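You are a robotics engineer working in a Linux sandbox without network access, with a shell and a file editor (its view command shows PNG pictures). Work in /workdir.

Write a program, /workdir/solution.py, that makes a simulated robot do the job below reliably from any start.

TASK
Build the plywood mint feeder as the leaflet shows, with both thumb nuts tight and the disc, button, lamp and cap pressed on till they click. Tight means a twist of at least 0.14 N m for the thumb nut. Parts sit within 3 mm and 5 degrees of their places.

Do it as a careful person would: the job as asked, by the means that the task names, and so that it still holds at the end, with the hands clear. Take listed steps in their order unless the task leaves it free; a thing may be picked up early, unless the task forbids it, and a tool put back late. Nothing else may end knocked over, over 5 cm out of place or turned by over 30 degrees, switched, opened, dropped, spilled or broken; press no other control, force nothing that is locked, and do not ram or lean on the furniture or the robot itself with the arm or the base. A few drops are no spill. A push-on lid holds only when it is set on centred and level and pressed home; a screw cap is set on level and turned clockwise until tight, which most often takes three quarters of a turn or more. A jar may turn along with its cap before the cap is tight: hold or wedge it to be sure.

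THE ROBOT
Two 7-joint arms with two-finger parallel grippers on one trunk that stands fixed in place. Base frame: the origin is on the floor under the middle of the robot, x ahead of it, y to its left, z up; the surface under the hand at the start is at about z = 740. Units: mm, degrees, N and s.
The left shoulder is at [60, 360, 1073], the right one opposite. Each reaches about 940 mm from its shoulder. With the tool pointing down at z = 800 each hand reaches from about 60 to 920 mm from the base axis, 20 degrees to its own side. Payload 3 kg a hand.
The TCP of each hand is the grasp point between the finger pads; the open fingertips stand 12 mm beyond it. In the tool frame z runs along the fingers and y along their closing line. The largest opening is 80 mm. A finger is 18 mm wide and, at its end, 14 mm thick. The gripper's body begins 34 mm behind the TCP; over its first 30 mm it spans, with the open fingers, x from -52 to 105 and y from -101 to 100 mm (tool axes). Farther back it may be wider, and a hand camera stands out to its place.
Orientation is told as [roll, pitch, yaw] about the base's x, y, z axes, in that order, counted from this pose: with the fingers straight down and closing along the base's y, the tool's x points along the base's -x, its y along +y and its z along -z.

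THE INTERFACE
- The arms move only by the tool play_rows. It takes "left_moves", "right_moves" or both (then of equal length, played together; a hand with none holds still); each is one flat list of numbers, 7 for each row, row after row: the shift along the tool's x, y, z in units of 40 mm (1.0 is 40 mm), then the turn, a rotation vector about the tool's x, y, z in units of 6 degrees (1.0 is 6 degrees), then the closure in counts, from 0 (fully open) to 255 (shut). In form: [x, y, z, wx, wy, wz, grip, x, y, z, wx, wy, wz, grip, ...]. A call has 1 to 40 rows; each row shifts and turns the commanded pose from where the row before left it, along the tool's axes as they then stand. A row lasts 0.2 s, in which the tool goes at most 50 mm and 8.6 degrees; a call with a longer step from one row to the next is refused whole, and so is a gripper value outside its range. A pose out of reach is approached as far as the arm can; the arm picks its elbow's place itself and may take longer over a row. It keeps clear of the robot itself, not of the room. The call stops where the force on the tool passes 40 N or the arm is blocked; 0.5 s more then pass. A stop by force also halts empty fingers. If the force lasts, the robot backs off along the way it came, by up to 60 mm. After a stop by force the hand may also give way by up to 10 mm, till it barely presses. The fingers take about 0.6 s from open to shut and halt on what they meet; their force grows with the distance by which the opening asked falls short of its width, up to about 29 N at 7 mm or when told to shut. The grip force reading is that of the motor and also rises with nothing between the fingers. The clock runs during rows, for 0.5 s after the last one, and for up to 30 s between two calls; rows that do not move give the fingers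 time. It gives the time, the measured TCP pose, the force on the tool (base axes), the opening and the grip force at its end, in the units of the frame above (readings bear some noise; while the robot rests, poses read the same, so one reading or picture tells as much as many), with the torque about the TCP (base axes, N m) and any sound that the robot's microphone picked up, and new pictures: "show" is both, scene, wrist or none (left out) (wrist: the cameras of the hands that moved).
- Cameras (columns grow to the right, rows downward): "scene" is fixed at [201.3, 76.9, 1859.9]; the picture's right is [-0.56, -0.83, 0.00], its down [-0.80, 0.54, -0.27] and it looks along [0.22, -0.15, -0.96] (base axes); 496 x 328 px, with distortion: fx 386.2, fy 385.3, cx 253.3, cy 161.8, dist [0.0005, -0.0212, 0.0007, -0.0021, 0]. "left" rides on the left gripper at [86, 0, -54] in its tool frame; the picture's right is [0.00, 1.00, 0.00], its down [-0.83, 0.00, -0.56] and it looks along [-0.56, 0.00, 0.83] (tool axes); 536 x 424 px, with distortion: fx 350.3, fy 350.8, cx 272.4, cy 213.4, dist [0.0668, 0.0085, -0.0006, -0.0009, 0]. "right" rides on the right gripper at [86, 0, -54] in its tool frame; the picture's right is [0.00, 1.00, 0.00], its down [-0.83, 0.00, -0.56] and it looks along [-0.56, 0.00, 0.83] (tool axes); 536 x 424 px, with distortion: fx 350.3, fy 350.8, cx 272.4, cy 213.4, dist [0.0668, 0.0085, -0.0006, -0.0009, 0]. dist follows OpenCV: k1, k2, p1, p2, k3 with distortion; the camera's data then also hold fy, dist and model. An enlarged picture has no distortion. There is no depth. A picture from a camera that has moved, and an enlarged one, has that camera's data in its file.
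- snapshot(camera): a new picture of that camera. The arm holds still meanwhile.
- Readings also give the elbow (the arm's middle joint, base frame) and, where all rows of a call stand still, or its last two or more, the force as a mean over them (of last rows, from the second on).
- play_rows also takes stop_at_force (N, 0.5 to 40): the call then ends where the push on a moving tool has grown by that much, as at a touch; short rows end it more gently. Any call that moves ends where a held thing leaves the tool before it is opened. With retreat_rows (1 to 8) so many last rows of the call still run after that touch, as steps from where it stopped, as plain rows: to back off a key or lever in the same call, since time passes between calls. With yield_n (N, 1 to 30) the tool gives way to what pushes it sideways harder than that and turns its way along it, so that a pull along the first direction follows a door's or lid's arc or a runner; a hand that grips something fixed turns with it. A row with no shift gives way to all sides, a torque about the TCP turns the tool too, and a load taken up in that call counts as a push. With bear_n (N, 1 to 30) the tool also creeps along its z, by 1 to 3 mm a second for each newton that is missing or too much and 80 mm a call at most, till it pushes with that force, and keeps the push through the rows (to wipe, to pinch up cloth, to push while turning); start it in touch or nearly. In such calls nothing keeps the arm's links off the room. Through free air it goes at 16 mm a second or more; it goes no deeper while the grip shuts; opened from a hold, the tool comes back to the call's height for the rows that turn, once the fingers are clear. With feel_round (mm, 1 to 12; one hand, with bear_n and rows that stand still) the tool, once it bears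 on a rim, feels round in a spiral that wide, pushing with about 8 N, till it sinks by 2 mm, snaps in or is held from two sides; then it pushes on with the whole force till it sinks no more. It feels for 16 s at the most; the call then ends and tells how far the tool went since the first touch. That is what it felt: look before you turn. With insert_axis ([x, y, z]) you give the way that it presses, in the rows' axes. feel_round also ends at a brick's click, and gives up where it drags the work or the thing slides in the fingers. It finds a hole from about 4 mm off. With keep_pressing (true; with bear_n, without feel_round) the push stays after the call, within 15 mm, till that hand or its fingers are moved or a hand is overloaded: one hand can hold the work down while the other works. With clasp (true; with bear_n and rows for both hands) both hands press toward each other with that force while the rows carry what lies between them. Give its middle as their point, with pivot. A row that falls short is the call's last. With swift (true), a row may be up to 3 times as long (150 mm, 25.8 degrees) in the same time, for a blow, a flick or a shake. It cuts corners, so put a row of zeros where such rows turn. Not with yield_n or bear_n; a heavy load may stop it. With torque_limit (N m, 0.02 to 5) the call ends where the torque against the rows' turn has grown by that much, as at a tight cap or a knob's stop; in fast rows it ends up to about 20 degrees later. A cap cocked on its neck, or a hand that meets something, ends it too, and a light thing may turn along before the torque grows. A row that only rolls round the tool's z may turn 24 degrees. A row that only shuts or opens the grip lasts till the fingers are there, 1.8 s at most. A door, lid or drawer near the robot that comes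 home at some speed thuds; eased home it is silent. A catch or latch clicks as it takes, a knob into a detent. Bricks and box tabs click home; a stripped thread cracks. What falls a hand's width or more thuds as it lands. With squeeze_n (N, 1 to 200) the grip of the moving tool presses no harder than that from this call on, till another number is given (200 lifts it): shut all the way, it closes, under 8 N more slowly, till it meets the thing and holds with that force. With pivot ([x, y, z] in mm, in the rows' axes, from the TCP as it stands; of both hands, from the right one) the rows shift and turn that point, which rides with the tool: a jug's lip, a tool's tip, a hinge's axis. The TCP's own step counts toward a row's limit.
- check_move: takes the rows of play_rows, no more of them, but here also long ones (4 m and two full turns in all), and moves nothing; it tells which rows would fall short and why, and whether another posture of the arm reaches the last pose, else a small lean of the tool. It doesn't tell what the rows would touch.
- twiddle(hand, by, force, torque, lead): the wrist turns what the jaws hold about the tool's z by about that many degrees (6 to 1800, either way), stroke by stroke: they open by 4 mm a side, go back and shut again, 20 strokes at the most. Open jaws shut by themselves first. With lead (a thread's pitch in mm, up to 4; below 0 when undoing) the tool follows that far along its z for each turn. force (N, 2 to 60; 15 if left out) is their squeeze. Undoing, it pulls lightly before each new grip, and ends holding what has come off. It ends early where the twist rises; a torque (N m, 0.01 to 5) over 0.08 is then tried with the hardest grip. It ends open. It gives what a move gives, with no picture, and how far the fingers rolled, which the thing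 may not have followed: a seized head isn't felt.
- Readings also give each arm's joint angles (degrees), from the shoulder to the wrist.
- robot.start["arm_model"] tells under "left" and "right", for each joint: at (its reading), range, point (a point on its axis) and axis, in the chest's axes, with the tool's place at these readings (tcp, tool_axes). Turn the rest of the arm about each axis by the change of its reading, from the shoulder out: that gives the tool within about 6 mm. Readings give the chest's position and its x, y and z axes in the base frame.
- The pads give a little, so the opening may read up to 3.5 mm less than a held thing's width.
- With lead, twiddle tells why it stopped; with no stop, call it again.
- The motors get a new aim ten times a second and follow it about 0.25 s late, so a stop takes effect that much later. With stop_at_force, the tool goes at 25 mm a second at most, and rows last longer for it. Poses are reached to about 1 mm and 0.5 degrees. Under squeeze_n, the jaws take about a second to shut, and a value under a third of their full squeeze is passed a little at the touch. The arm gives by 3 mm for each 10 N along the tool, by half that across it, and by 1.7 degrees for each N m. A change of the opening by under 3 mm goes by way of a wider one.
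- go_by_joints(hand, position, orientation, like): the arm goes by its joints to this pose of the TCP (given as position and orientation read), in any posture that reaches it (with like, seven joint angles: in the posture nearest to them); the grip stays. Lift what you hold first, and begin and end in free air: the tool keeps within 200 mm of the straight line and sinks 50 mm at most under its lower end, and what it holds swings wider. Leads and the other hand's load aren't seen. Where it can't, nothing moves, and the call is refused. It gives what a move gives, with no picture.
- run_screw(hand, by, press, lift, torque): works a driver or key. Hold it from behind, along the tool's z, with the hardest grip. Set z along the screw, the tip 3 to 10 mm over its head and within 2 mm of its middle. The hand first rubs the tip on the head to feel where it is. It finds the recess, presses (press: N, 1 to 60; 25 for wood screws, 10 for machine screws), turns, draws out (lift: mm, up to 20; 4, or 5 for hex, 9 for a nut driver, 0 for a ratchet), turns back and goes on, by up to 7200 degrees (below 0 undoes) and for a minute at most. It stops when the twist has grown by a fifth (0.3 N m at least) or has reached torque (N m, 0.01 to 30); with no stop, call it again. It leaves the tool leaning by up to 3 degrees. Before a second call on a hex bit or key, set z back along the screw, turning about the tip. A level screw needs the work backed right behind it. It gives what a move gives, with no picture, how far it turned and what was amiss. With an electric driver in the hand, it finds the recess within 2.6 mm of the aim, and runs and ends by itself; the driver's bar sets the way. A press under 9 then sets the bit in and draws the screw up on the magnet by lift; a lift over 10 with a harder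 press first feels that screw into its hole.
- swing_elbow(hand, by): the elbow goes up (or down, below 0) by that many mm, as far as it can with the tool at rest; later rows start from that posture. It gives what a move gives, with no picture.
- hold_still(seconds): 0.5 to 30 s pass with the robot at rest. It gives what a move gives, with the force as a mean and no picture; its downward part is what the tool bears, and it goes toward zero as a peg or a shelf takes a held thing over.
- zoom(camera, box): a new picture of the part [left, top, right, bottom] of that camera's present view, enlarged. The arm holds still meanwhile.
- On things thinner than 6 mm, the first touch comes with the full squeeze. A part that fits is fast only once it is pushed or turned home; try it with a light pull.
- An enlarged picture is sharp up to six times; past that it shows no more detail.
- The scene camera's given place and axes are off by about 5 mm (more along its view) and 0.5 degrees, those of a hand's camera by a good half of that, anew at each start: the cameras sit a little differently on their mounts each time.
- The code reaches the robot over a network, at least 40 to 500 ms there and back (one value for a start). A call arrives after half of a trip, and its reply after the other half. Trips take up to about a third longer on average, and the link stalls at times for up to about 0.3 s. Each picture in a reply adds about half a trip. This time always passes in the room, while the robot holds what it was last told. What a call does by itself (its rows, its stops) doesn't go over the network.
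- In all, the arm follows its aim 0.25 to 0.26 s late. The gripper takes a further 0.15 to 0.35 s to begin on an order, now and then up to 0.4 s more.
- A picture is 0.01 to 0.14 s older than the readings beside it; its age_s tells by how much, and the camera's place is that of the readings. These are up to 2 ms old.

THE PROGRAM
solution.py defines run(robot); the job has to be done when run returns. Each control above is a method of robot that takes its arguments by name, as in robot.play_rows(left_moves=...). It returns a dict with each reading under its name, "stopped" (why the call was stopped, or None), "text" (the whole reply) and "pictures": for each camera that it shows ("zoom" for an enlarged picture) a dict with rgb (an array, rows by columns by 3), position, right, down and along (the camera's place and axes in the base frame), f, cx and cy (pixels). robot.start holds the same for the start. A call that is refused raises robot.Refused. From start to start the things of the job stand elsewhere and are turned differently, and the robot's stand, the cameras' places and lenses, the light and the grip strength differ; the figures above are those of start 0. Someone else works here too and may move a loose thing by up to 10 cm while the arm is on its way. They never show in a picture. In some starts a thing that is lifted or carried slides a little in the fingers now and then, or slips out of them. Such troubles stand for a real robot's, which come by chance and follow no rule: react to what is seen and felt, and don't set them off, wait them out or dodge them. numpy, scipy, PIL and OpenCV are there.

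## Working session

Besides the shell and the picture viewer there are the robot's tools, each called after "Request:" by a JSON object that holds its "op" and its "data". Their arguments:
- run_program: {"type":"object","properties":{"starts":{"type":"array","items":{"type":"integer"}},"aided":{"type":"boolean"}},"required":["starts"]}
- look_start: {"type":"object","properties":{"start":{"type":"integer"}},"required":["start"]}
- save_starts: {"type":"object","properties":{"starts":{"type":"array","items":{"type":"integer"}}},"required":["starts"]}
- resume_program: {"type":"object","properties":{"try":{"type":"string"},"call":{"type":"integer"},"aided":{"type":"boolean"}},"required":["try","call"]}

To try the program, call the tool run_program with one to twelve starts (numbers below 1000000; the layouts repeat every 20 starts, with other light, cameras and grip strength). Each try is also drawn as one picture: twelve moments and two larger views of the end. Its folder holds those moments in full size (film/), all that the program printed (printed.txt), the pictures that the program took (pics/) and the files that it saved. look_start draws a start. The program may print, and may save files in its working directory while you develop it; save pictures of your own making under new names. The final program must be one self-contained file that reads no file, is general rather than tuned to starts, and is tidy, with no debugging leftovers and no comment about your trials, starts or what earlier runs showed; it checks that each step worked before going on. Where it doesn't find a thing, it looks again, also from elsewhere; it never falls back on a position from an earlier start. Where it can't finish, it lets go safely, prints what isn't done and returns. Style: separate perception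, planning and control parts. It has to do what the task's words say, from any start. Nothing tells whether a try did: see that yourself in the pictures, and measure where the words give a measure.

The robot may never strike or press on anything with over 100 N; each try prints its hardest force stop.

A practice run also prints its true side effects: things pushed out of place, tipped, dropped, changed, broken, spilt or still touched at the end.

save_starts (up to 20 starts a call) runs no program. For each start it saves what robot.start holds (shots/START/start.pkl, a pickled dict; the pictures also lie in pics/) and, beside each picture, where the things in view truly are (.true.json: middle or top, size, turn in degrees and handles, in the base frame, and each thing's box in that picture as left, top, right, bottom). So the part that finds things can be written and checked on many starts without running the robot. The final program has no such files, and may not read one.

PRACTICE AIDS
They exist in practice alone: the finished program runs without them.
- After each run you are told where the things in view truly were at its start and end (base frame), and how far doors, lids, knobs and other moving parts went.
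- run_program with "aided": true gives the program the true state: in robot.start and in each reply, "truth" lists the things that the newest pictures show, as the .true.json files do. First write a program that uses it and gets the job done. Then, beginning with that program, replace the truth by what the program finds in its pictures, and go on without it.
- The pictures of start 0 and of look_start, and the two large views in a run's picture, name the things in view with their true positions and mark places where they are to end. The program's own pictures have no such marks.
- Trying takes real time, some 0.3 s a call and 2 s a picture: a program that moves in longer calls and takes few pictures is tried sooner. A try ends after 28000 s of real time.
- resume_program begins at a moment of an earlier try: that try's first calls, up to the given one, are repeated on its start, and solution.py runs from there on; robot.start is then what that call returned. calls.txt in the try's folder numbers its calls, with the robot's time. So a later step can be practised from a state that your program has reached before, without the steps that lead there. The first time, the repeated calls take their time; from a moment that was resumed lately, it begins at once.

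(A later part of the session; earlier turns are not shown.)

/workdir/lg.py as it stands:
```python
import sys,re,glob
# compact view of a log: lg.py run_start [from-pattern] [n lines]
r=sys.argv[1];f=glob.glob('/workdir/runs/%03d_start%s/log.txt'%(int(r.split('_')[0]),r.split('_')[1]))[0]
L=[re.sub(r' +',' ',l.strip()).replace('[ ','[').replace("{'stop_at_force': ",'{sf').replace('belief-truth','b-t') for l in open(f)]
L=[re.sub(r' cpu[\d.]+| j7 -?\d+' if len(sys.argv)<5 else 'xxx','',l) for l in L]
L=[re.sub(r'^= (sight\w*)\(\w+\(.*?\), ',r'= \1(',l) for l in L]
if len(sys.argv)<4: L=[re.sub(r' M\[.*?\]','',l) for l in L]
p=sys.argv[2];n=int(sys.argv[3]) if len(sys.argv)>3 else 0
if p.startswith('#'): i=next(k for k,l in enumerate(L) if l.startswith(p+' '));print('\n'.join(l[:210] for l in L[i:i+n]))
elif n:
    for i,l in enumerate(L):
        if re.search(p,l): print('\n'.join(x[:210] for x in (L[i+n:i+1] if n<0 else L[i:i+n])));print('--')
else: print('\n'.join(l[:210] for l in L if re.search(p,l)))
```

```bash
cd /workdir && cat vw.py; python3 lg.py 20_43 'lamp' 60 | cut -c1-230
```

```text
# load a saved view: lv(run folder, k)
import os;os.environ['OMP_NUM_THREADS']=os.environ['OPENBLAS_NUM_THREADS']='1'
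import core,dbg,sys,glob
from core import *
def folder(r):
    return r if '/' in r else glob.glob('/workdir/runs/%03d_start%s'%(int(r.split('_')[0]),r.split('_')[1]))[0]
def lv(r,k,cams=None):
    d=dbg.load('%s/v%03d.pkl'%(folder(r),k));c=Camera.__new__(Camera);vars(c).update(d['cam'][d['side']])
    if cams: c=cams[d['side']]
    p=dict(d['pic']);p['rgb']=cv2.imdecode(p['rgb'],1);v=View(p,c,d['width']);v.d=d
    return v,[Thing(a,T) for a,T,_ in d['things']]
def table(r):
    v,_=lv(r,22);cams={}
    for s in SIGN: cams[s]=Camera.__new__(Camera);vars(cams[s]).update(v.d['cam'][s])
    return Table([lv(r,k,cams)[0] for k in range(1,13)],v.d['table'])
if __name__=='__main__':
    ims=[]
    for a in sys.argv[1:]:
        r,ks,*kind=a.split(':')
        for k in ks.split(','):
            v,W=lv(r,int(k));sel=[t for t in W if not kind or t.kind in kind[0].split(',')]
            if kind and '+' in kind[0]:
                t=min([t for t in W if t.kind==kind[0].split(',')[0]],key=lambda t:norm(t.middle-v.tool[:3,3]));print(k,fit(t,[v],[o for o in W if o is not t],(2,.5,2,1,3,2),v.tool),untwist(inv(v.tool)@t.T@DOWN))
            im=dbg.overlay(core,v,sel,W,k=1);cv2.putText(im,'%s v%s'%(r,k),(4,16),0,.55,(0,255,255),1);ims.append(im)
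    dbg.sheet(ims,3 if len(ims)!=4 else 2,'/workdir/v/a.png')
missing ['holder', 'wall', 'disc', 'bridge', 'plate', 'brace', 'board', 'dish', 'cap', 'servo', 'tube', 'battery', 'nut', 'button', 'lamp', 'spacer']
#7 39s R8 [340.8 -640.8 1050.9] F[0.2 -1.2 0.3] M[0.01 0. 0.01] w79.9
#8 42s L10 [504.9 -85.3 960.2] F[0.6 0.5 0.1] M[0.02 -0.02 -0.01] w80.0
#9 43s L1 [501.5 -81.4 962.4] F[-0.7 0.5 -0.3] M[0. 0.04 0.02] w80.0
#11 47s L18 [496.8 -49.6 880.9] F[-0.4 -1. 0.1] M[-0.01 0.04 0. ] w80.0
#13 51s L14 [547.9 -45.4 957.2] F[0.7 0.1 0.9] M[0. 0.01 -0.04] w80.0
#15 55s L12 [501.6 -72.2 884.3] F[-0.8 -0.1 0.8] M[-0.03 -0.02 0.02] w80.0
#17 62s L31 [342.9 640.2 1049.7] F[-0.7 -0.3 0.3] M[0.01 0. 0. ] w80.0
#18 67s R20 [507.7 -61.5 961.4] F[-0.1 -0.7 -0.7] M[-0.04 -0.04 0.01] w79.9
#19 68s R1 [506.6 -66.6 963.4] F[1.1 -0.2 0.5] M[0.01 0.01 0.01] w79.9
#21 73s R18 [490.1 -94.5 882.2] F[0. -0.8 -0.2] M[0. 0.01 -0.02] w79.9
#23 77s R14 [536.5 -116.1 955.5] F[-0.1 0.3 0.2] M[0. -0.01 -0.03] w79.9
#25 80s R12 [501. -74.2 883.6] F[-0.2 -0.2 -0.1] M[-0.03 0. -0.01] w79.9
= calibrate([13], [4]) -> 0.29 [array([1.27, -2.24, 4.95, -0.15, 0.09, 0.04]), array([0.62, -1.04, -7.22, -0.12, 0.17, 0.47])]
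= find(leaflet, [14], [], Table) -> Finding leaflet(730.5 -39.9 740.2 y0.8 t0.0) match 0.83
= find(base, [14], [1], Table) -> Finding base(510.5 -72.8 739.8 y-91.7 t0.0) match 0.93
= find(deck, [14], [2], Table) -> Finding deck(434.8 -340.0 761.8 y-89.9 t0.0) match 0.89
= find(holder, [14], [4], Table) -> Finding holder(585.2 -314.9 739.8 y0.0 t0.0) match 0.84
= find(wall, [14], [5], Table) -> Finding wall(420.3 125.1 742.8 y-90.1 t0.0) match 0.80
= find(wall, [14], [6], Table) -> Finding wall(420.2 75.0 742.8 y89.7 t0.0) match 0.71
= find(disc, [14], [8], Table) -> Finding disc(645.3 105.0 739.8 y-89.9 t0.0) match 0.92
= find(bridge, [14], [9], Table) -> Finding bridge(382.2 -89.6 755.8 y-0.2 t0.0) match 0.82
= find(plate, [14], [11], Table) -> Finding plate(510.5 255.2 755.8 y-90.1 t0.0) match 0.74
= find(brace, [14], [13], Table) -> Finding brace(432.7 254.7 742.8 y-90.0 t0.0) match 0.82
= find(brace, [14], [14], Table) -> Finding brace(388.1 253.8 742.8 y89.8 t0.0) match 0.79
= find(board, [14], [16], Table) -> Finding board(556.3 120.0 749.8 y88.5 t0.0) match 0.80
= find(dish, [14], [18], Table) -> Finding dish(678.2 221.8 739.8 y156.3 t0.0) match 0.86
= find(cap, [14], [19], Table) -> Finding cap(642.5 7.6 739.8 y-45.2 t0.0) match 0.99
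= find(servo, [14], [20], Table) -> Finding servo(730.8 -332.2 739.8 y-138.4 t0.0) match 0.71
= find(tube, [14], [21], Table) -> Finding tube(661.5 -69.4 739.8 y-28.5 t0.0) match 0.87
= find(battery, [14], [22], Table) -> Finding battery(599.9 333.3 739.8 y80.0 t0.0) match 0.59
= find(nut, [14], [23], Table) -> Finding nut(633.9 -529.4 739.8 y-176.9 t0.0) match 0.72
= find(nut, [14], [24], Table) -> Finding nut(459.6 -506.7 739.8 y-0.8 t0.0) match 0.71
= find(button, [14], [25], Table) -> Finding button(540.0 -512.1 739.8 y-16.2 t0.0) match 0.59
= find(lamp, [14], [26], Table) -> Finding lamp(685.7 -396.1 739.8 y-134.5 t0.0) match 0.39
> closer([685.72 -396.13 755.82])
#27 114s R13 [678.7 -396.2 894.3] F[0.2 -0.8 0.2] M[-0.01 -0.02 0. ] w79.9
#28 115s R1 [679.9 -394.6 899. ] F[-0.7 0.2 -0.3] M[0.03 -0.01 -0.01] w79.9
< closer [view21]
= find(lamp, [15], [26], Table) -> Finding lamp(685.9 -395.9 739.8 y-170.9 t0.0) match 0.58
= find(spacer, [15], [27], Table) -> Finding spacer(653.8 -213.5 739.8 y77.4 t0.0) match 0.67
= find(spacer, [15], [28], Table) -> Finding spacer(353.0 -480.3 739.8 y112.0 t0.0) match 0.63
= take_stock([14], method) -> None
leaflet(730.5 -39.9 740.2 y0.8 t0.0)
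base(510.5 -72.8 739.8 y-91.7 t0.0) b-t [-0.5 0.22 -0.18] yaw 0.3
deck(434.8 -340.0 761.8 y-89.9 t0.0) b-t [-0.19 0. -0.58] yaw 0.1
deck riser(434.8 -340.0 739.8 y-89.9 t0.0)
holder(585.2 -314.9 739.8 y0.0 t0.0)
wall(420.3 125.0 742.8 y-90.1 t0.0) b-t [0.31 0.03 -0.18] yaw -0.1
wall(420.3 75.1 742.8 y89.7 t0.0) b-t [0.26 0.06 -0.18] yaw -0.3
wall rack(420.2 100.0 739.8 y89.7 t0.0)
disc(645.3 105.0 739.8 y-89.9 t0.0)
bridge(382.2 -89.6 755.8 y-0.2 t0.0) b-t [0.24 0.42 -0.18] yaw -0.2
plate riser(382.2 -89.6 739.8 y89.8 t0.0)
plate(510.5 255.2 755.8 y-90.1 t0.0)
plate riser(510.5 255.2 739.8 y-90.1 t0.0)
brace(432.6 254.8 742.8 y-90.0 t0.0) b-t [0.56 -0.19 -0.18] yaw 0.0
brace(387.6 254.4 742.8 y89.5 t0.0) b-t [-0.39 -0.63 -0.18] yaw -0.5
brace rack(410.2 255.3 739.8 y89.9 t0.0)
board(556.3 120.0 749.8 y88.5 t0.0) b-t [0.27 0.32 -0.18] yaw -0.5
--
= find(lamp, [14], [26], Table) -> Finding lamp(685.7 -396.1 739.8 y-134.5 t0.0) match 0.39
> closer([685.72 -396.13 755.82])
#27 114s R13 [678.7 -396.2 894.3] F[0.2 -0.8 0.2] M[-0.01 -0.02 0. ] w79.9
#28 115s R1 [679.9 -394.6 899. ] F[-0.7 0.2 -0.3] M[0.03 -0.01 -0.01] w79.9
< closer [view21]
= find(lamp, [15], [26], Table) -> Finding lamp(685.9 -395.9 739.8 y-170.9 t0.0) match 0.58
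= find(spacer, [15], [27], Table) -> Finding spacer(653.8 -213.5 739.8 y77.4 t0.0) match 0.67
= find(spacer, [15], [28], Table) -> Finding spacer(353.0 -480.3 739.8 y112.0 t0.0) match 0.63
= take_stock([14], method) -> None
leaflet(730.5 -39.9 740.2 y0.8 t0.0)
base(510.5 -72.8 739.8 y-91.7 t0.0) b-t [-0.5 0.22 -0.18] yaw 0.3
deck(434.8 -340.0 761.8 y-89.9 t0.0) b-t [-0.19 0. -0.58] yaw 0.1
deck riser(434.8 -340.0 739.8 y-89.9 t0.0)
holder(585.2 -314.9 739.8 y0.0 t0.0)
wall(420.3 125.0 742.8 y-90.1 t0.0) b-t [0.31 0.03 -0.18] yaw -0.1
wall(420.3 75.1 742.8 y89.7 t0.0) b-t [0.26 0.06 -0.18] yaw -0.3
wall rack(420.2 100.0 739.8 y89.7 t0.0)
disc(645.3 105.0 739.8 y-89.9 t0.0)
bridge(382.2 -89.6 755.8 y-0.2 t0.0) b-t [0.24 0.42 -0.18] yaw -0.2
plate riser(382.2 -89.6 739.8 y89.8 t0.0)
plate(510.5 255.2 755.8 y-90.1 t0.0)
plate riser(510.5 255.2 739.8 y-90.1 t0.0)
brace(432.6 254.8 742.8 y-90.0 t0.0) b-t [0.56 -0.19 -0.18] yaw 0.0
brace(387.6 254.4 742.8 y89.5 t0.0) b-t [-0.39 -0.63 -0.18] yaw -0.5
brace rack(410.2 255.3 739.8 y89.9 t0.0)
board(556.3 120.0 749.8 y88.5 t0.0) b-t [0.27 0.32 -0.18] yaw -0.5
board riser(556.3 120.0 739.8 y88.5 t0.0)
dish(678.2 221.8 739.8 y156.3 t0.0) b-t [0.14 -0.16 -0.13] yaw 49.3
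cap(642.5 7.6 739.8 y-45.2 t0.0)
servo(730.8 -332.2 739.8 y-138.4 t0.0) b-t [-0.17 -0.17 0.02] yaw 0.6
tube(661.5 -69.4 739.8 y-28.5 t0.0) b-t [-0.44 -0.41 0.32] yaw -67.5
battery(599.9 333.3 739.8 y80.0 t0.0) b-t [-0.35 0.59 -0.88] yaw 0.0
nut(633.9 -529.4 739.8 y-176.9 t0.0)
nut(459.6 -506.7 739.8 y-0.8 t0.0)
button(540.0 -512.1 739.8 y-16.2 t0.0) b-t [-0. -0.08 -0.58] yaw 37.8
lamp(685.9 -395.9 739.8 y-170.9 t0.0) b-t [-0.07 0.07 -0.18] yaw -57.9
spacer(653.8 -213.5 739.8 y77.4 t0.0) b-t [-0.25 -0.55 0.32] yaw -56.6
spacer(353.0 -480.3 739.8 y112.0 t0.0) b-t [-0.06 -0.29 0.32] yaw -12.0
missing []
> carry_out(step:dish)
#30 130s R26 [340.8 -638.5 1053. ] F[0.3 0.3 -0.6] M[0.02 0.01 0.02] w79.9
> take(way[dish left w52 gap64 room8.0 c2.3 lean0 (474.8 -61.7 746.8 y118.3 t0.0)])
#32 136s L22 [679.6 223.7 820.1] F[0.3 -0.5 0.1] M[-0.04 0.01 0. ] w80.0
= sight(view22, 110) -> True (677.8 222.5 739.8 y155.9 t0.0) b-t [-0.26 0.54 -0.13] yaw 48.9
> grasp(dish(677.8 222.5 739.8 y155.9 t0.0), Grip, 63.80)
#34 140s L5 [677.2 223.5 760.7] F[0.2 0.5 -0.5] M[-0.01 0. -0.01] w64.1 {sf6}
#35 142s L1 [677.2 223.5 761. ] F[-0.1 0.8 0.4] M[0.02 0.03 0.03] w50.9
#36 144s L3 [676. 223.6 790.8] F[0.4 -0.6 0.1] M[0.02 0.01 0. ] w50.9 {sf12}
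> seat(left, step:dish, -150.00)
#37 148s L16 [475.2 -59.6 821.5] F[-0.4 0.4 -0.4] M[-0.02 0.03 0.04] w50.9
= sight_held(view23, False) -> 0.76 (474.2 -60.1 800.2 y118.1 t0.4) b-t [0.13 -0.14 -0.79] yaw 49.1
= sight_feeder(view24, 0.50) -> True base(510.3 -73.0 739.4 y-91.8 t0.0) b-t [-0.73 0.02 -0.57] yaw 0.2
tool goal [475.59 -61.2 767.68]
> insert((474.6 -61.9 746.4 y118.2 t0.0), 5.00, [2], False)
#40 152s L4 [476. -62.1 775.2] F[-0.5 0.1 0. ] M[0.01 0. 0. ] w50.9 {sf4}
#41 154s L8 [474.8 -62.5 772.9] F[-0.1 0.2 0. ] M[-0.03 -0.01 0.03] w50.9 {sf4} TOUCH
#42 155s L1 [476.5 -62. 775.2] F[-0.5 -0.2 -0.3] M[0. -0.01 0.01] w50.9
#43 157s L8 [475.3 -61.4 767.8] F[-0.9 0.2 -0.4] M[0.05 -0.01 0. ] w50.9 {sf4} TOUCH
< insert True
> release()
--
= find(lamp, [15], [26], Table) -> Finding lamp(685.9 -395.9 739.8 y-170.9 t0.0) match 0.58
= find(spacer, [15], [27], Table) -> Finding spacer(653.8 -213.5 739.8 y77.4 t0.0) match 0.67
= find(spacer, [15], [28], Table) -> Finding spacer(353.0 -480.3 739.8 y112.0 t0.0) match 0.63
= take_stock([14], method) -> None
leaflet(730.5 -39.9 740.2 y0.8 t0.0)
base(510.5 -72.8 739.8 y-91.7 t0.0) b-t [-0.5 0.22 -0.18] yaw 0.3
deck(434.8 -340.0 761.8 y-89.9 t0.0) b-t [-0.19 0. -0.58] yaw 0.1
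deck riser(434.8 -340.0 739.8 y-89.9 t0.0)
holder(585.2 -314.9 739.8 y0.0 t0.0)
wall(420.3 125.0 742.8 y-90.1 t0.0) b-t [0.31 0.03 -0.18] yaw -0.1
wall(420.3 75.1 742.8 y89.7 t0.0) b-t [0.26 0.06 -0.18] yaw -0.3
wall rack(420.2 100.0 739.8 y89.7 t0.0)
disc(645.3 105.0 739.8 y-89.9 t0.0)
bridge(382.2 -89.6 755.8 y-0.2 t0.0) b-t [0.24 0.42 -0.18] yaw -0.2
plate riser(382.2 -89.6 739.8 y89.8 t0.0)
plate(510.5 255.2 755.8 y-90.1 t0.0)
plate riser(510.5 255.2 739.8 y-90.1 t0.0)
brace(432.6 254.8 742.8 y-90.0 t0.0) b-t [0.56 -0.19 -0.18] yaw 0.0
brace(387.6 254.4 742.8 y89.5 t0.0) b-t [-0.39 -0.63 -0.18] yaw -0.5
brace rack(410.2 255.3 739.8 y89.9 t0.0)
board(556.3 120.0 749.8 y88.5 t0.0) b-t [0.27 0.32 -0.18] yaw -0.5
board riser(556.3 120.0 739.8 y88.5 t0.0)
dish(678.2 221.8 739.8 y156.3 t0.0) b-t [0.14 -0.16 -0.13] yaw 49.3
cap(642.5 7.6 739.8 y-45.2 t0.0)
servo(730.8 -332.2 739.8 y-138.4 t0.0) b-t [-0.17 -0.17 0.02] yaw 0.6
tube(661.5 -69.4 739.8 y-28.5 t0.0) b-t [-0.44 -0.41 0.32] yaw -67.5
battery(599.9 333.3 739.8 y80.0 t0.0) b-t [-0.35 0.59 -0.88] yaw 0.0
nut(633.9 -529.4 739.8 y-176.9 t0.0)
nut(459.6 -506.7 739.8 y-0.8 t0.0)
button(540.0 -512.1 739.8 y-16.2 t0.0) b-t [-0. -0.08 -0.58] yaw 37.8
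lamp(685.9 -395.9 739.8 y-170.9 t0.0) b-t [-0.07 0.07 -0.18] yaw -57.9
spacer(653.8 -213.5 739.8 y77.4 t0.0) b-t [-0.25 -0.55 0.32] yaw -56.6
spacer(353.0 -480.3 739.8 y112.0 t0.0) b-t [-0.06 -0.29 0.32] yaw -12.0
missing []
> carry_out(step:dish)
#30 130s R26 [340.8 -638.5 1053. ] F[0.3 0.3 -0.6] M[0.02 0.01 0.02] w79.9
> take(way[dish left w52 gap64 room8.0 c2.3 lean0 (474.8 -61.7 746.8 y118.3 t0.0)])
#32 136s L22 [679.6 223.7 820.1] F[0.3 -0.5 0.1] M[-0.04 0.01 0. ] w80.0
= sight(view22, 110) -> True (677.8 222.5 739.8 y155.9 t0.0) b-t [-0.26 0.54 -0.13] yaw 48.9
> grasp(dish(677.8 222.5 739.8 y155.9 t0.0), Grip, 63.80)
#34 140s L5 [677.2 223.5 760.7] F[0.2 0.5 -0.5] M[-0.01 0. -0.01] w64.1 {sf6}
#35 142s L1 [677.2 223.5 761. ] F[-0.1 0.8 0.4] M[0.02 0.03 0.03] w50.9
#36 144s L3 [676. 223.6 790.8] F[0.4 -0.6 0.1] M[0.02 0.01 0. ] w50.9 {sf12}
> seat(left, step:dish, -150.00)
#37 148s L16 [475.2 -59.6 821.5] F[-0.4 0.4 -0.4] M[-0.02 0.03 0.04] w50.9
= sight_held(view23, False) -> 0.76 (474.2 -60.1 800.2 y118.1 t0.4) b-t [0.13 -0.14 -0.79] yaw 49.1
= sight_feeder(view24, 0.50) -> True base(510.3 -73.0 739.4 y-91.8 t0.0) b-t [-0.73 0.02 -0.57] yaw 0.2
tool goal [475.59 -61.2 767.68]
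> insert((474.6 -61.9 746.4 y118.2 t0.0), 5.00, [2], False)
#40 152s L4 [476. -62.1 775.2] F[-0.5 0.1 0. ] M[0.01 0. 0. ] w50.9 {sf4}
#41 154s L8 [474.8 -62.5 772.9] F[-0.1 0.2 0. ] M[-0.03 -0.01 0.03] w50.9 {sf4} TOUCH
#42 155s L1 [476.5 -62. 775.2] F[-0.5 -0.2 -0.3] M[0. -0.01 0.01] w50.9
#43 157s L8 [475.3 -61.4 767.8] F[-0.9 0.2 -0.4] M[0.05 -0.01 0. ] w50.9 {sf4} TOUCH
< insert True
> release()
#44 158s L1 [475.4 -61.4 767.8] F[-0.2 -0.3 -0.2] M[0. 0.03 0.03] w59.1
#45 160s L6 [475.5 -60.1 827.7] F[-0.1 -0.9 0.2] M[-0.02 0.03 0.01] w59.1
= sight_feeder(view25, 0.50) -> True base(510.4 -73.5 739.3 y-91.8 t0.0) b-t [0.39 -0.5 -0.74] yaw 0.2
= sight_fitted(view25) -> True (474.4 -62.4 746.8 y118.2 t0.0) b-t [0.43 -0.37 -0.13] yaw 49.2
> carry_out(step:battery)
--
lamp(685.9 -395.9 739.8 y-170.9 t0.0) b-t [-0.07 0.07 -0.18] yaw -57.9
spacer(653.8 -213.5 739.8 y77.4 t0.0) b-t [-0.25 -0.55 0.32] yaw -56.6
spacer(353.0 -480.3 739.8 y112.0 t0.0) b-t [-0.06 -0.29 0.32] yaw -12.0
missing []
> carry_out(step:dish)
#30 130s R26 [340.8 -638.5 1053. ] F[0.3 0.3 -0.6] M[0.02 0.01 0.02] w79.9
> take(way[dish left w52 gap64 room8.0 c2.3 lean0 (474.8 -61.7 746.8 y118.3 t0.0)])
#32 136s L22 [679.6 223.7 820.1] F[0.3 -0.5 0.1] M[-0.04 0.01 0. ] w80.0
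= sight(view22, 110) -> True (677.8 222.5 739.8 y155.9 t0.0) b-t [-0.26 0.54 -0.13] yaw 48.9
> grasp(dish(677.8 222.5 739.8 y155.9 t0.0), Grip, 63.80)
#34 140s L5 [677.2 223.5 760.7] F[0.2 0.5 -0.5] M[-0.01 0. -0.01] w64.1 {sf6}
#35 142s L1 [677.2 223.5 761. ] F[-0.1 0.8 0.4] M[0.02 0.03 0.03] w50.9
#36 144s L3 [676. 223.6 790.8] F[0.4 -0.6 0.1] M[0.02 0.01 0. ] w50.9 {sf12}
> seat(left, step:dish, -150.00)
#37 148s L16 [475.2 -59.6 821.5] F[-0.4 0.4 -0.4] M[-0.02 0.03 0.04] w50.9
= sight_held(view23, False) -> 0.76 (474.2 -60.1 800.2 y118.1 t0.4) b-t [0.13 -0.14 -0.79] yaw 49.1
= sight_feeder(view24, 0.50) -> True base(510.3 -73.0 739.4 y-91.8 t0.0) b-t [-0.73 0.02 -0.57] yaw 0.2
tool goal [475.59 -61.2 767.68]
> insert((474.6 -61.9 746.4 y118.2 t0.0), 5.00, [2], False)
#40 152s L4 [476. -62.1 775.2] F[-0.5 0.1 0. ] M[0.01 0. 0. ] w50.9 {sf4}
#41 154s L8 [474.8 -62.5 772.9] F[-0.1 0.2 0. ] M[-0.03 -0.01 0.03] w50.9 {sf4} TOUCH
#42 155s L1 [476.5 -62. 775.2] F[-0.5 -0.2 -0.3] M[0. -0.01 0.01] w50.9
#43 157s L8 [475.3 -61.4 767.8] F[-0.9 0.2 -0.4] M[0.05 -0.01 0. ] w50.9 {sf4} TOUCH
< insert True
> release()
#44 158s L1 [475.4 -61.4 767.8] F[-0.2 -0.3 -0.2] M[0. 0.03 0.03] w59.1
#45 160s L6 [475.5 -60.1 827.7] F[-0.1 -0.9 0.2] M[-0.02 0.03 0.01] w59.1
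= sight_feeder(view25, 0.50) -> True base(510.4 -73.5 739.3 y-91.8 t0.0) b-t [0.39 -0.5 -0.74] yaw 0.2
< truncated lines 237-779 >
...ght, step:lamp, -150.00)
#281 645s R15 [524.3 -140.3 908.6] F[-0.1 -0.4 1.3] M[-0.03 -0.01 -0.01] w15.1
= sight_held(view81, False) -> 0.88 (524.7 -141.3 877.7 y119.1 t5.5)
= sight_feeder(view82, 0.50) -> True deck(505.8 -65.7 831.4 y-91.2 t0.0) b-t [-0.19 0.32 -1. ] yaw -0.2
tool goal [526.48 -135.24 850.27]
> insert((526.3 -139.1 819.5 y118.8 t0.0), 18.00, [2], True)
#284 649s R3 [527.1 -136.4 870.8] F[-1. 0.4 0.6] M[0.01 0.05 0.02] w15.1 {sf4}
#285 652s R15 [527.4 -134.3 855.7] F[-1.7 -0.2 0.9] M[0. 0.04 0. ] w15.1 {sf4} TOUCH
#286 653s R6 [527.4 -134. 855.6] F[-1.1 -1.5 1.2] M[0. 0.02 0. ] w15.1 {sf6} TOUCH
#287 655s R7 [527.2 -133.8 855.5] F[-0.6 -1. 2.5] M[0. -0.01 0.01] w15.1 {sf8} TOUCH
< insert False
#288 656s R3 [527.9 -134.8 877.9] F[-0.9 -0.1 -0.2] M[-0.02 0.04 0.03] w15.1 {sf12}
#289 658s R2 [526.3 -136.8 905.1] F[-0.3 0.8 -0.7] M[-0.05 0. 0.04] w15.1
= sight_held(view83, True) -> 0.86 (525.9 -140.7 874.9 y118.5 t0.4)
= sight_feeder(view84, 0.50) -> True deck(506.0 -65.6 831.6 y-91.2 t0.0) b-t [0. 0.43 -0.82] yaw -0.2
tool goal [526.92 -135.06 850.05]
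> insert((526.4 -139.0 819.7 y118.8 t0.0), 18.00, [2], True)
#292 662s R3 [526.8 -135.9 870.2] F[0.6 0.5 -0.4] M[-0.03 -0.01 -0.01] w15.1 {sf4}
#293 665s R15 [527.6 -134.3 855.8] F[-0.3 -0.5 2. ] M[-0.01 -0.01 0.03] w15.1 {sf4} TOUCH
#294 666s R6 [527.7 -134. 855.6] F[-0.3 -0.9 2.2] M[0.01 -0.01 -0.04] w15.1 {sf6} TOUCH
#295 668s R7 [526.9 -134.1 855.2] F[0.1 -0.6 -0.6] M[0.09 -0.03 0.02] w15.1 {sf8} TOUCH snap heard: snap
< insert True
> release()
#296 669s R1 [526.3 -133.5 854.9] F[-0.5 -0.5 0.4] M[0. 0. 0.01] w22.9
#297 671s R6 [524.8 -133.1 916. ] F[0.5 0.8 -0.8] M[0.02 0.01 -0.04] w22.9
= sight_feeder(view85, 0.50) -> True deck(506.2 -65.7 831.5 y-91.3 t0.0) b-t [0.18 0.29 -0.93] yaw -0.3
= sight_fitted(view85) -> True (526.4 -138.9 819.6 y118.7 t0.0)
> carry_out(step:disc)
#299 678s R19 [340.3 -640.5 1048.4] F[-0.3 0.9 0.2] M[0.01 0. -0.02] w80.0
> take(way[disc left w22 gap34 room8.0 c1.6 lean0 (506.8 -56.3 838.2 y-91.2 t0.0)])
#301 684s L25 [645. 104.9 817.8] F[-1.1 -0.6 -0.1] M[-0.03 0.01 -0.02] w79.9
= sight(view86, 110) -> True (644.9 105.6 739.8 y-90.2 t0.0)
> grasp(disc(644.9 105.6 739.8 y-90.2 t0.0), Grip, 33.90)
#303 687s L5 [644.6 105.6 758.5] F[-0.1 -0.7 -0.4] M[0.02 -0.05 0. ] w34.0 {sf6}
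#304 689s L1 [644.7 105.7 758.6] F[0.3 0.1 0.2] M[-0.02 -0.03 -0.06] w20.9
#305 691s L3 [646.3 106.3 787.9] F[-0.4 -0.1 -0.7] M[-0.03 -0.01 0.01] w20.9 {sf12}
> seat(left, step:disc, -0.00)
#306 694s L13 [507.2 -56.6 913.3] F[-0.5 -0.3 -0.7] M[-0.02 -0.02 0. ] w20.9
= sight_held(view87, False) -> 0.93 (507.9 -56.4 894.1 y-91.4 t0.3)
--
> take(way[lamp right w16 gap28 room8.0 c2.3 lean0 (526.8 -139.0 819.5 y118.9 t0.0)])
#276 634s R10 [685.1 -395.9 832. ] F[0.2 0.3 1. ] M[0.01 -0.01 0. ] w80.1
= sight(view80, 110) -> True (683.7 -393.5 739.8 y-173.8 t0.0)
> grasp(lamp(683.7 -393.5 739.8 y-173.8 t0.0), Grip, 28.20)
#278 638s R5 [685.1 -394.4 773.7] F[-0.5 0.1 -1.5] M[0.01 0.01 0.01] w28.4 {sf6}
#279 639s R1 [685. -394.1 774.6] F[-1.1 0.5 2.6] M[-0.02 0.03 0. ] w15.1
#280 641s R3 [684.1 -393.1 804.5] F[-0.1 -0.1 -0.5] M[-0.02 0. -0.01] w15.1 {sf12}
> seat(right, step:lamp, -150.00)
#281 645s R15 [524.3 -140.3 908.6] F[-0.1 -0.4 1.3] M[-0.03 -0.01 -0.01] w15.1
= sight_held(view81, False) -> 0.88 (524.7 -141.3 877.7 y119.1 t5.5)
= sight_feeder(view82, 0.50) -> True deck(505.8 -65.7 831.4 y-91.2 t0.0) b-t [-0.19 0.32 -1. ] yaw -0.2
tool goal [526.48 -135.24 850.27]
> insert((526.3 -139.1 819.5 y118.8 t0.0), 18.00, [2], True)
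#284 649s R3 [527.1 -136.4 870.8] F[-1. 0.4 0.6] M[0.01 0.05 0.02] w15.1 {sf4}
#285 652s R15 [527.4 -134.3 855.7] F[-1.7 -0.2 0.9] M[0. 0.04 0. ] w15.1 {sf4} TOUCH
#286 653s R6 [527.4 -134. 855.6] F[-1.1 -1.5 1.2] M[0. 0.02 0. ] w15.1 {sf6} TOUCH
#287 655s R7 [527.2 -133.8 855.5] F[-0.6 -1. 2.5] M[0. -0.01 0.01] w15.1 {sf8} TOUCH
< insert False
#288 656s R3 [527.9 -134.8 877.9] F[-0.9 -0.1 -0.2] M[-0.02 0.04 0.03] w15.1 {sf12}
#289 658s R2 [526.3 -136.8 905.1] F[-0.3 0.8 -0.7] M[-0.05 0. 0.04] w15.1
= sight_held(view83, True) -> 0.86 (525.9 -140.7 874.9 y118.5 t0.4)
= sight_feeder(view84, 0.50) -> True deck(506.0 -65.6 831.6 y-91.2 t0.0) b-t [0. 0.43 -0.82] yaw -0.2
tool goal [526.92 -135.06 850.05]
> insert((526.4 -139.0 819.7 y118.8 t0.0), 18.00, [2], True)
#292 662s R3 [526.8 -135.9 870.2] F[0.6 0.5 -0.4] M[-0.03 -0.01 -0.01] w15.1 {sf4}
#293 665s R15 [527.6 -134.3 855.8] F[-0.3 -0.5 2. ] M[-0.01 -0.01 0.03] w15.1 {sf4} TOUCH
#294 666s R6 [527.7 -134. 855.6] F[-0.3 -0.9 2.2] M[0.01 -0.01 -0.04] w15.1 {sf6} TOUCH
#295 668s R7 [526.9 -134.1 855.2] F[0.1 -0.6 -0.6] M[0.09 -0.03 0.02] w15.1 {sf8} TOUCH snap heard: snap
< insert True
> release()
#296 669s R1 [526.3 -133.5 854.9] F[-0.5 -0.5 0.4] M[0. 0. 0.01] w22.9
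#297 671s R6 [524.8 -133.1 916. ] F[0.5 0.8 -0.8] M[0.02 0.01 -0.04] w22.9
= sight_feeder(view85, 0.50) -> True deck(506.2 -65.7 831.5 y-91.3 t0.0) b-t [0.18 0.29 -0.93] yaw -0.3
= sight_fitted(view85) -> True (526.4 -138.9 819.6 y118.7 t0.0)
> carry_out(step:disc)
#299 678s R19 [340.3 -640.5 1048.4] F[-0.3 0.9 0.2] M[0.01 0. -0.02] w80.0
> take(way[disc left w22 gap34 room8.0 c1.6 lean0 (506.8 -56.3 838.2 y-91.2 t0.0)])
#301 684s L25 [645. 104.9 817.8] F[-1.1 -0.6 -0.1] M[-0.03 0.01 -0.02] w79.9
= sight(view86, 110) -> True (644.9 105.6 739.8 y-90.2 t0.0)
> grasp(disc(644.9 105.6 739.8 y-90.2 t0.0), Grip, 33.90)
#303 687s L5 [644.6 105.6 758.5] F[-0.1 -0.7 -0.4] M[0.02 -0.05 0. ] w34.0 {sf6}
#304 689s L1 [644.7 105.7 758.6] F[0.3 0.1 0.2] M[-0.02 -0.03 -0.06] w20.9
#305 691s L3 [646.3 106.3 787.9] F[-0.4 -0.1 -0.7] M[-0.03 -0.01 0.01] w20.9 {sf12}
> seat(left, step:disc, -0.00)
#306 694s L13 [507.2 -56.6 913.3] F[-0.5 -0.3 -0.7] M[-0.02 -0.02 0. ] w20.9
= sight_held(view87, False) -> 0.93 (507.9 -56.4 894.1 y-91.4 t0.3)
= sight_feeder(view88, 0.50) -> True deck(506.2 -65.9 831.5 y-91.3 t0.0) b-t [0.25 0.11 -0.91] yaw -0.3
tool goal [506.27 -56.84 857.56]
> insert((506.9 -56.4 838.2 y-91.2 t0.0), 8.00, [3], True)
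#309 698s L3 [506.9 -57.1 868.4] F[-0.4 0.3 -0.2] M[0.05 -0.05 0. ] w20.9 {sf4}
#310 701s L10 [505.8 -56.8 857.5] F[0.3 -0.5 -1.2] M[-0.03 -0.01 0.03] w20.9 {sf4} TOUCH snap heard: snap
< insert True
> release()
#311 702s L1 [505.8 -56.8 857.5] F[0. -0.7 -0.1] M[0. 0. 0.] w29.2
#312 704s L6 [505.8 -57.8 918.2] F[0.2 -0.3 0.4] M[0.03 -0.03 0.05] w29.2
= sight_feeder(view89, 0.50) -> True deck(506.3 -65.9 831.3 y-91.3 t0.0) b-t [0.3 0.08 -1.1 ] yaw -0.3
= sight_fitted(view89) -> True (506.5 -56.7 838.3 y-90.8 t0.0)
> carry_out(step:spacer)
#314 714s L26 [343.3 641.7 1052. ] F[0.8 0. -0.6] M[-0.01 -0.03 -0.01] w79.8
#315 714s L1 [340.1 640.4 1049.4] F[0.4 0.4 0.3] M[0.01 0. 0. ] w79.8
--
> grasp(lamp(683.7 -393.5 739.8 y-173.8 t0.0), Grip, 28.20)
#278 638s R5 [685.1 -394.4 773.7] F[-0.5 0.1 -1.5] M[0.01 0.01 0.01] w28.4 {sf6}
#279 639s R1 [685. -394.1 774.6] F[-1.1 0.5 2.6] M[-0.02 0.03 0. ] w15.1
#280 641s R3 [684.1 -393.1 804.5] F[-0.1 -0.1 -0.5] M[-0.02 0. -0.01] w15.1 {sf12}
> seat(right, step:lamp, -150.00)
#281 645s R15 [524.3 -140.3 908.6] F[-0.1 -0.4 1.3] M[-0.03 -0.01 -0.01] w15.1
= sight_held(view81, False) -> 0.88 (524.7 -141.3 877.7 y119.1 t5.5)
= sight_feeder(view82, 0.50) -> True deck(505.8 -65.7 831.4 y-91.2 t0.0) b-t [-0.19 0.32 -1. ] yaw -0.2
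tool goal [526.48 -135.24 850.27]
> insert((526.3 -139.1 819.5 y118.8 t0.0), 18.00, [2], True)
#284 649s R3 [527.1 -136.4 870.8] F[-1. 0.4 0.6] M[0.01 0.05 0.02] w15.1 {sf4}
#285 652s R15 [527.4 -134.3 855.7] F[-1.7 -0.2 0.9] M[0. 0.04 0. ] w15.1 {sf4} TOUCH
#286 653s R6 [527.4 -134. 855.6] F[-1.1 -1.5 1.2] M[0. 0.02 0. ] w15.1 {sf6} TOUCH
#287 655s R7 [527.2 -133.8 855.5] F[-0.6 -1. 2.5] M[0. -0.01 0.01] w15.1 {sf8} TOUCH
< insert False
#288 656s R3 [527.9 -134.8 877.9] F[-0.9 -0.1 -0.2] M[-0.02 0.04 0.03] w15.1 {sf12}
#289 658s R2 [526.3 -136.8 905.1] F[-0.3 0.8 -0.7] M[-0.05 0. 0.04] w15.1
= sight_held(view83, True) -> 0.86 (525.9 -140.7 874.9 y118.5 t0.4)
= sight_feeder(view84, 0.50) -> True deck(506.0 -65.6 831.6 y-91.2 t0.0) b-t [0. 0.43 -0.82] yaw -0.2
tool goal [526.92 -135.06 850.05]
> insert((526.4 -139.0 819.7 y118.8 t0.0), 18.00, [2], True)
#292 662s R3 [526.8 -135.9 870.2] F[0.6 0.5 -0.4] M[-0.03 -0.01 -0.01] w15.1 {sf4}
#293 665s R15 [527.6 -134.3 855.8] F[-0.3 -0.5 2. ] M[-0.01 -0.01 0.03] w15.1 {sf4} TOUCH
#294 666s R6 [527.7 -134. 855.6] F[-0.3 -0.9 2.2] M[0.01 -0.01 -0.04] w15.1 {sf6} TOUCH
#295 668s R7 [526.9 -134.1 855.2] F[0.1 -0.6 -0.6] M[0.09 -0.03 0.02] w15.1 {sf8} TOUCH snap heard: snap
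< insert True
> release()
#296 669s R1 [526.3 -133.5 854.9] F[-0.5 -0.5 0.4] M[0. 0. 0.01] w22.9
#297 671s R6 [524.8 -133.1 916. ] F[0.5 0.8 -0.8] M[0.02 0.01 -0.04] w22.9
= sight_feeder(view85, 0.50) -> True deck(506.2 -65.7 831.5 y-91.3 t0.0) b-t [0.18 0.29 -0.93] yaw -0.3
= sight_fitted(view85) -> True (526.4 -138.9 819.6 y118.7 t0.0)
> carry_out(step:disc)
#299 678s R19 [340.3 -640.5 1048.4] F[-0.3 0.9 0.2] M[0.01 0. -0.02] w80.0
> take(way[disc left w22 gap34 room8.0 c1.6 lean0 (506.8 -56.3 838.2 y-91.2 t0.0)])
#301 684s L25 [645. 104.9 817.8] F[-1.1 -0.6 -0.1] M[-0.03 0.01 -0.02] w79.9
= sight(view86, 110) -> True (644.9 105.6 739.8 y-90.2 t0.0)
> grasp(disc(644.9 105.6 739.8 y-90.2 t0.0), Grip, 33.90)
#303 687s L5 [644.6 105.6 758.5] F[-0.1 -0.7 -0.4] M[0.02 -0.05 0. ] w34.0 {sf6}
#304 689s L1 [644.7 105.7 758.6] F[0.3 0.1 0.2] M[-0.02 -0.03 -0.06] w20.9
#305 691s L3 [646.3 106.3 787.9] F[-0.4 -0.1 -0.7] M[-0.03 -0.01 0.01] w20.9 {sf12}
> seat(left, step:disc, -0.00)
#306 694s L13 [507.2 -56.6 913.3] F[-0.5 -0.3 -0.7] M[-0.02 -0.02 0. ] w20.9
= sight_held(view87, False) -> 0.93 (507.9 -56.4 894.1 y-91.4 t0.3)
= sight_feeder(view88, 0.50) -> True deck(506.2 -65.9 831.5 y-91.3 t0.0) b-t [0.25 0.11 -0.91] yaw -0.3
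tool goal [506.27 -56.84 857.56]
> insert((506.9 -56.4 838.2 y-91.2 t0.0), 8.00, [3], True)
#309 698s L3 [506.9 -57.1 868.4] F[-0.4 0.3 -0.2] M[0.05 -0.05 0. ] w20.9 {sf4}
#310 701s L10 [505.8 -56.8 857.5] F[0.3 -0.5 -1.2] M[-0.03 -0.01 0.03] w20.9 {sf4} TOUCH snap heard: snap
< insert True
> release()
#311 702s L1 [505.8 -56.8 857.5] F[0. -0.7 -0.1] M[0. 0. 0.] w29.2
#312 704s L6 [505.8 -57.8 918.2] F[0.2 -0.3 0.4] M[0.03 -0.03 0.05] w29.2
= sight_feeder(view89, 0.50) -> True deck(506.3 -65.9 831.3 y-91.3 t0.0) b-t [0.3 0.08 -1.1 ] yaw -0.3
= sight_fitted(view89) -> True (506.5 -56.7 838.3 y-90.8 t0.0)
> carry_out(step:spacer)
#314 714s L26 [343.3 641.7 1052. ] F[0.8 0. -0.6] M[-0.01 -0.03 -0.01] w79.8
#315 714s L1 [340.1 640.4 1049.4] F[0.4 0.4 0.3] M[0.01 0. 0. ] w79.8
> take(way[spacer right w13 gap25 room8.0 c1.4 lean0 (448.7 -90.6 837.3 y118.7 t0.0)])
#317 720s R22 [653.6 -213.5 820.9] F[0. -0.6 0.7] M[0. -0.02 0. ] w80.0
= find(spacer, [1], [28], Table, [653.75 -213.55 752.32], 110) -> Finding spacer(689.4 -306.6 746.2 y-171.8 t90.0) match 0.91
--
> seat(right, step:lamp, -150.00)
#281 645s R15 [524.3 -140.3 908.6] F[-0.1 -0.4 1.3] M[-0.03 -0.01 -0.01] w15.1
= sight_held(view81, False) -> 0.88 (524.7 -141.3 877.7 y119.1 t5.5)
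= sight_feeder(view82, 0.50) -> True deck(505.8 -65.7 831.4 y-91.2 t0.0) b-t [-0.19 0.32 -1. ] yaw -0.2
tool goal [526.48 -135.24 850.27]
> insert((526.3 -139.1 819.5 y118.8 t0.0), 18.00, [2], True)
#284 649s R3 [527.1 -136.4 870.8] F[-1. 0.4 0.6] M[0.01 0.05 0.02] w15.1 {sf4}
#285 652s R15 [527.4 -134.3 855.7] F[-1.7 -0.2 0.9] M[0. 0.04 0. ] w15.1 {sf4} TOUCH
#286 653s R6 [527.4 -134. 855.6] F[-1.1 -1.5 1.2] M[0. 0.02 0. ] w15.1 {sf6} TOUCH
#287 655s R7 [527.2 -133.8 855.5] F[-0.6 -1. 2.5] M[0. -0.01 0.01] w15.1 {sf8} TOUCH
< insert False
#288 656s R3 [527.9 -134.8 877.9] F[-0.9 -0.1 -0.2] M[-0.02 0.04 0.03] w15.1 {sf12}
#289 658s R2 [526.3 -136.8 905.1] F[-0.3 0.8 -0.7] M[-0.05 0. 0.04] w15.1
= sight_held(view83, True) -> 0.86 (525.9 -140.7 874.9 y118.5 t0.4)
= sight_feeder(view84, 0.50) -> True deck(506.0 -65.6 831.6 y-91.2 t0.0) b-t [0. 0.43 -0.82] yaw -0.2
tool goal [526.92 -135.06 850.05]
> insert((526.4 -139.0 819.7 y118.8 t0.0), 18.00, [2], True)
#292 662s R3 [526.8 -135.9 870.2] F[0.6 0.5 -0.4] M[-0.03 -0.01 -0.01] w15.1 {sf4}
#293 665s R15 [527.6 -134.3 855.8] F[-0.3 -0.5 2. ] M[-0.01 -0.01 0.03] w15.1 {sf4} TOUCH
#294 666s R6 [527.7 -134. 855.6] F[-0.3 -0.9 2.2] M[0.01 -0.01 -0.04] w15.1 {sf6} TOUCH
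#295 668s R7 [526.9 -134.1 855.2] F[0.1 -0.6 -0.6] M[0.09 -0.03 0.02] w15.1 {sf8} TOUCH snap heard: snap
< insert True
> release()
#296 669s R1 [526.3 -133.5 854.9] F[-0.5 -0.5 0.4] M[0. 0. 0.01] w22.9
#297 671s R6 [524.8 -133.1 916. ] F[0.5 0.8 -0.8] M[0.02 0.01 -0.04] w22.9
= sight_feeder(view85, 0.50) -> True deck(506.2 -65.7 831.5 y-91.3 t0.0) b-t [0.18 0.29 -0.93] yaw -0.3
= sight_fitted(view85) -> True (526.4 -138.9 819.6 y118.7 t0.0)
> carry_out(step:disc)
#299 678s R19 [340.3 -640.5 1048.4] F[-0.3 0.9 0.2] M[0.01 0. -0.02] w80.0
> take(way[disc left w22 gap34 room8.0 c1.6 lean0 (506.8 -56.3 838.2 y-91.2 t0.0)])
#301 684s L25 [645. 104.9 817.8] F[-1.1 -0.6 -0.1] M[-0.03 0.01 -0.02] w79.9
= sight(view86, 110) -> True (644.9 105.6 739.8 y-90.2 t0.0)
> grasp(disc(644.9 105.6 739.8 y-90.2 t0.0), Grip, 33.90)
#303 687s L5 [644.6 105.6 758.5] F[-0.1 -0.7 -0.4] M[0.02 -0.05 0. ] w34.0 {sf6}
#304 689s L1 [644.7 105.7 758.6] F[0.3 0.1 0.2] M[-0.02 -0.03 -0.06] w20.9
#305 691s L3 [646.3 106.3 787.9] F[-0.4 -0.1 -0.7] M[-0.03 -0.01 0.01] w20.9 {sf12}
> seat(left, step:disc, -0.00)
#306 694s L13 [507.2 -56.6 913.3] F[-0.5 -0.3 -0.7] M[-0.02 -0.02 0. ] w20.9
= sight_held(view87, False) -> 0.93 (507.9 -56.4 894.1 y-91.4 t0.3)
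= sight_feeder(view88, 0.50) -> True deck(506.2 -65.9 831.5 y-91.3 t0.0) b-t [0.25 0.11 -0.91] yaw -0.3
tool goal [506.27 -56.84 857.56]
> insert((506.9 -56.4 838.2 y-91.2 t0.0), 8.00, [3], True)
#309 698s L3 [506.9 -57.1 868.4] F[-0.4 0.3 -0.2] M[0.05 -0.05 0. ] w20.9 {sf4}
#310 701s L10 [505.8 -56.8 857.5] F[0.3 -0.5 -1.2] M[-0.03 -0.01 0.03] w20.9 {sf4} TOUCH snap heard: snap
< insert True
> release()
#311 702s L1 [505.8 -56.8 857.5] F[0. -0.7 -0.1] M[0. 0. 0.] w29.2
#312 704s L6 [505.8 -57.8 918.2] F[0.2 -0.3 0.4] M[0.03 -0.03 0.05] w29.2
= sight_feeder(view89, 0.50) -> True deck(506.3 -65.9 831.3 y-91.3 t0.0) b-t [0.3 0.08 -1.1 ] yaw -0.3
= sight_fitted(view89) -> True (506.5 -56.7 838.3 y-90.8 t0.0)
> carry_out(step:spacer)
#314 714s L26 [343.3 641.7 1052. ] F[0.8 0. -0.6] M[-0.01 -0.03 -0.01] w79.8
#315 714s L1 [340.1 640.4 1049.4] F[0.4 0.4 0.3] M[0.01 0. 0. ] w79.8
> take(way[spacer right w13 gap25 room8.0 c1.4 lean0 (448.7 -90.6 837.3 y118.7 t0.0)])
#317 720s R22 [653.6 -213.5 820.9] F[0. -0.6 0.7] M[0. -0.02 0. ] w80.0
= find(spacer, [1], [28], Table, [653.75 -213.55 752.32], 110) -> Finding spacer(689.4 -306.6 746.2 y-171.8 t90.0) match 0.91
= sight(view90, 110) -> True (689.4 -306.6 746.2 y-171.8 t90.0) b-t [-0.38 -0.25 0.24] yaw 1.2
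! take Setback the spacer does not lie as it was first seen
> take(way[spacer right w13 gap25 room8.0 c2.9 lean0 (448.7 -90.6 837.3 y118.7 t0.0)])
#320 727s R20 [354. -482.3 819.6] F[-0.6 -0.2 0.1] M[0.01 0.03 0.02] w80.0
--
```

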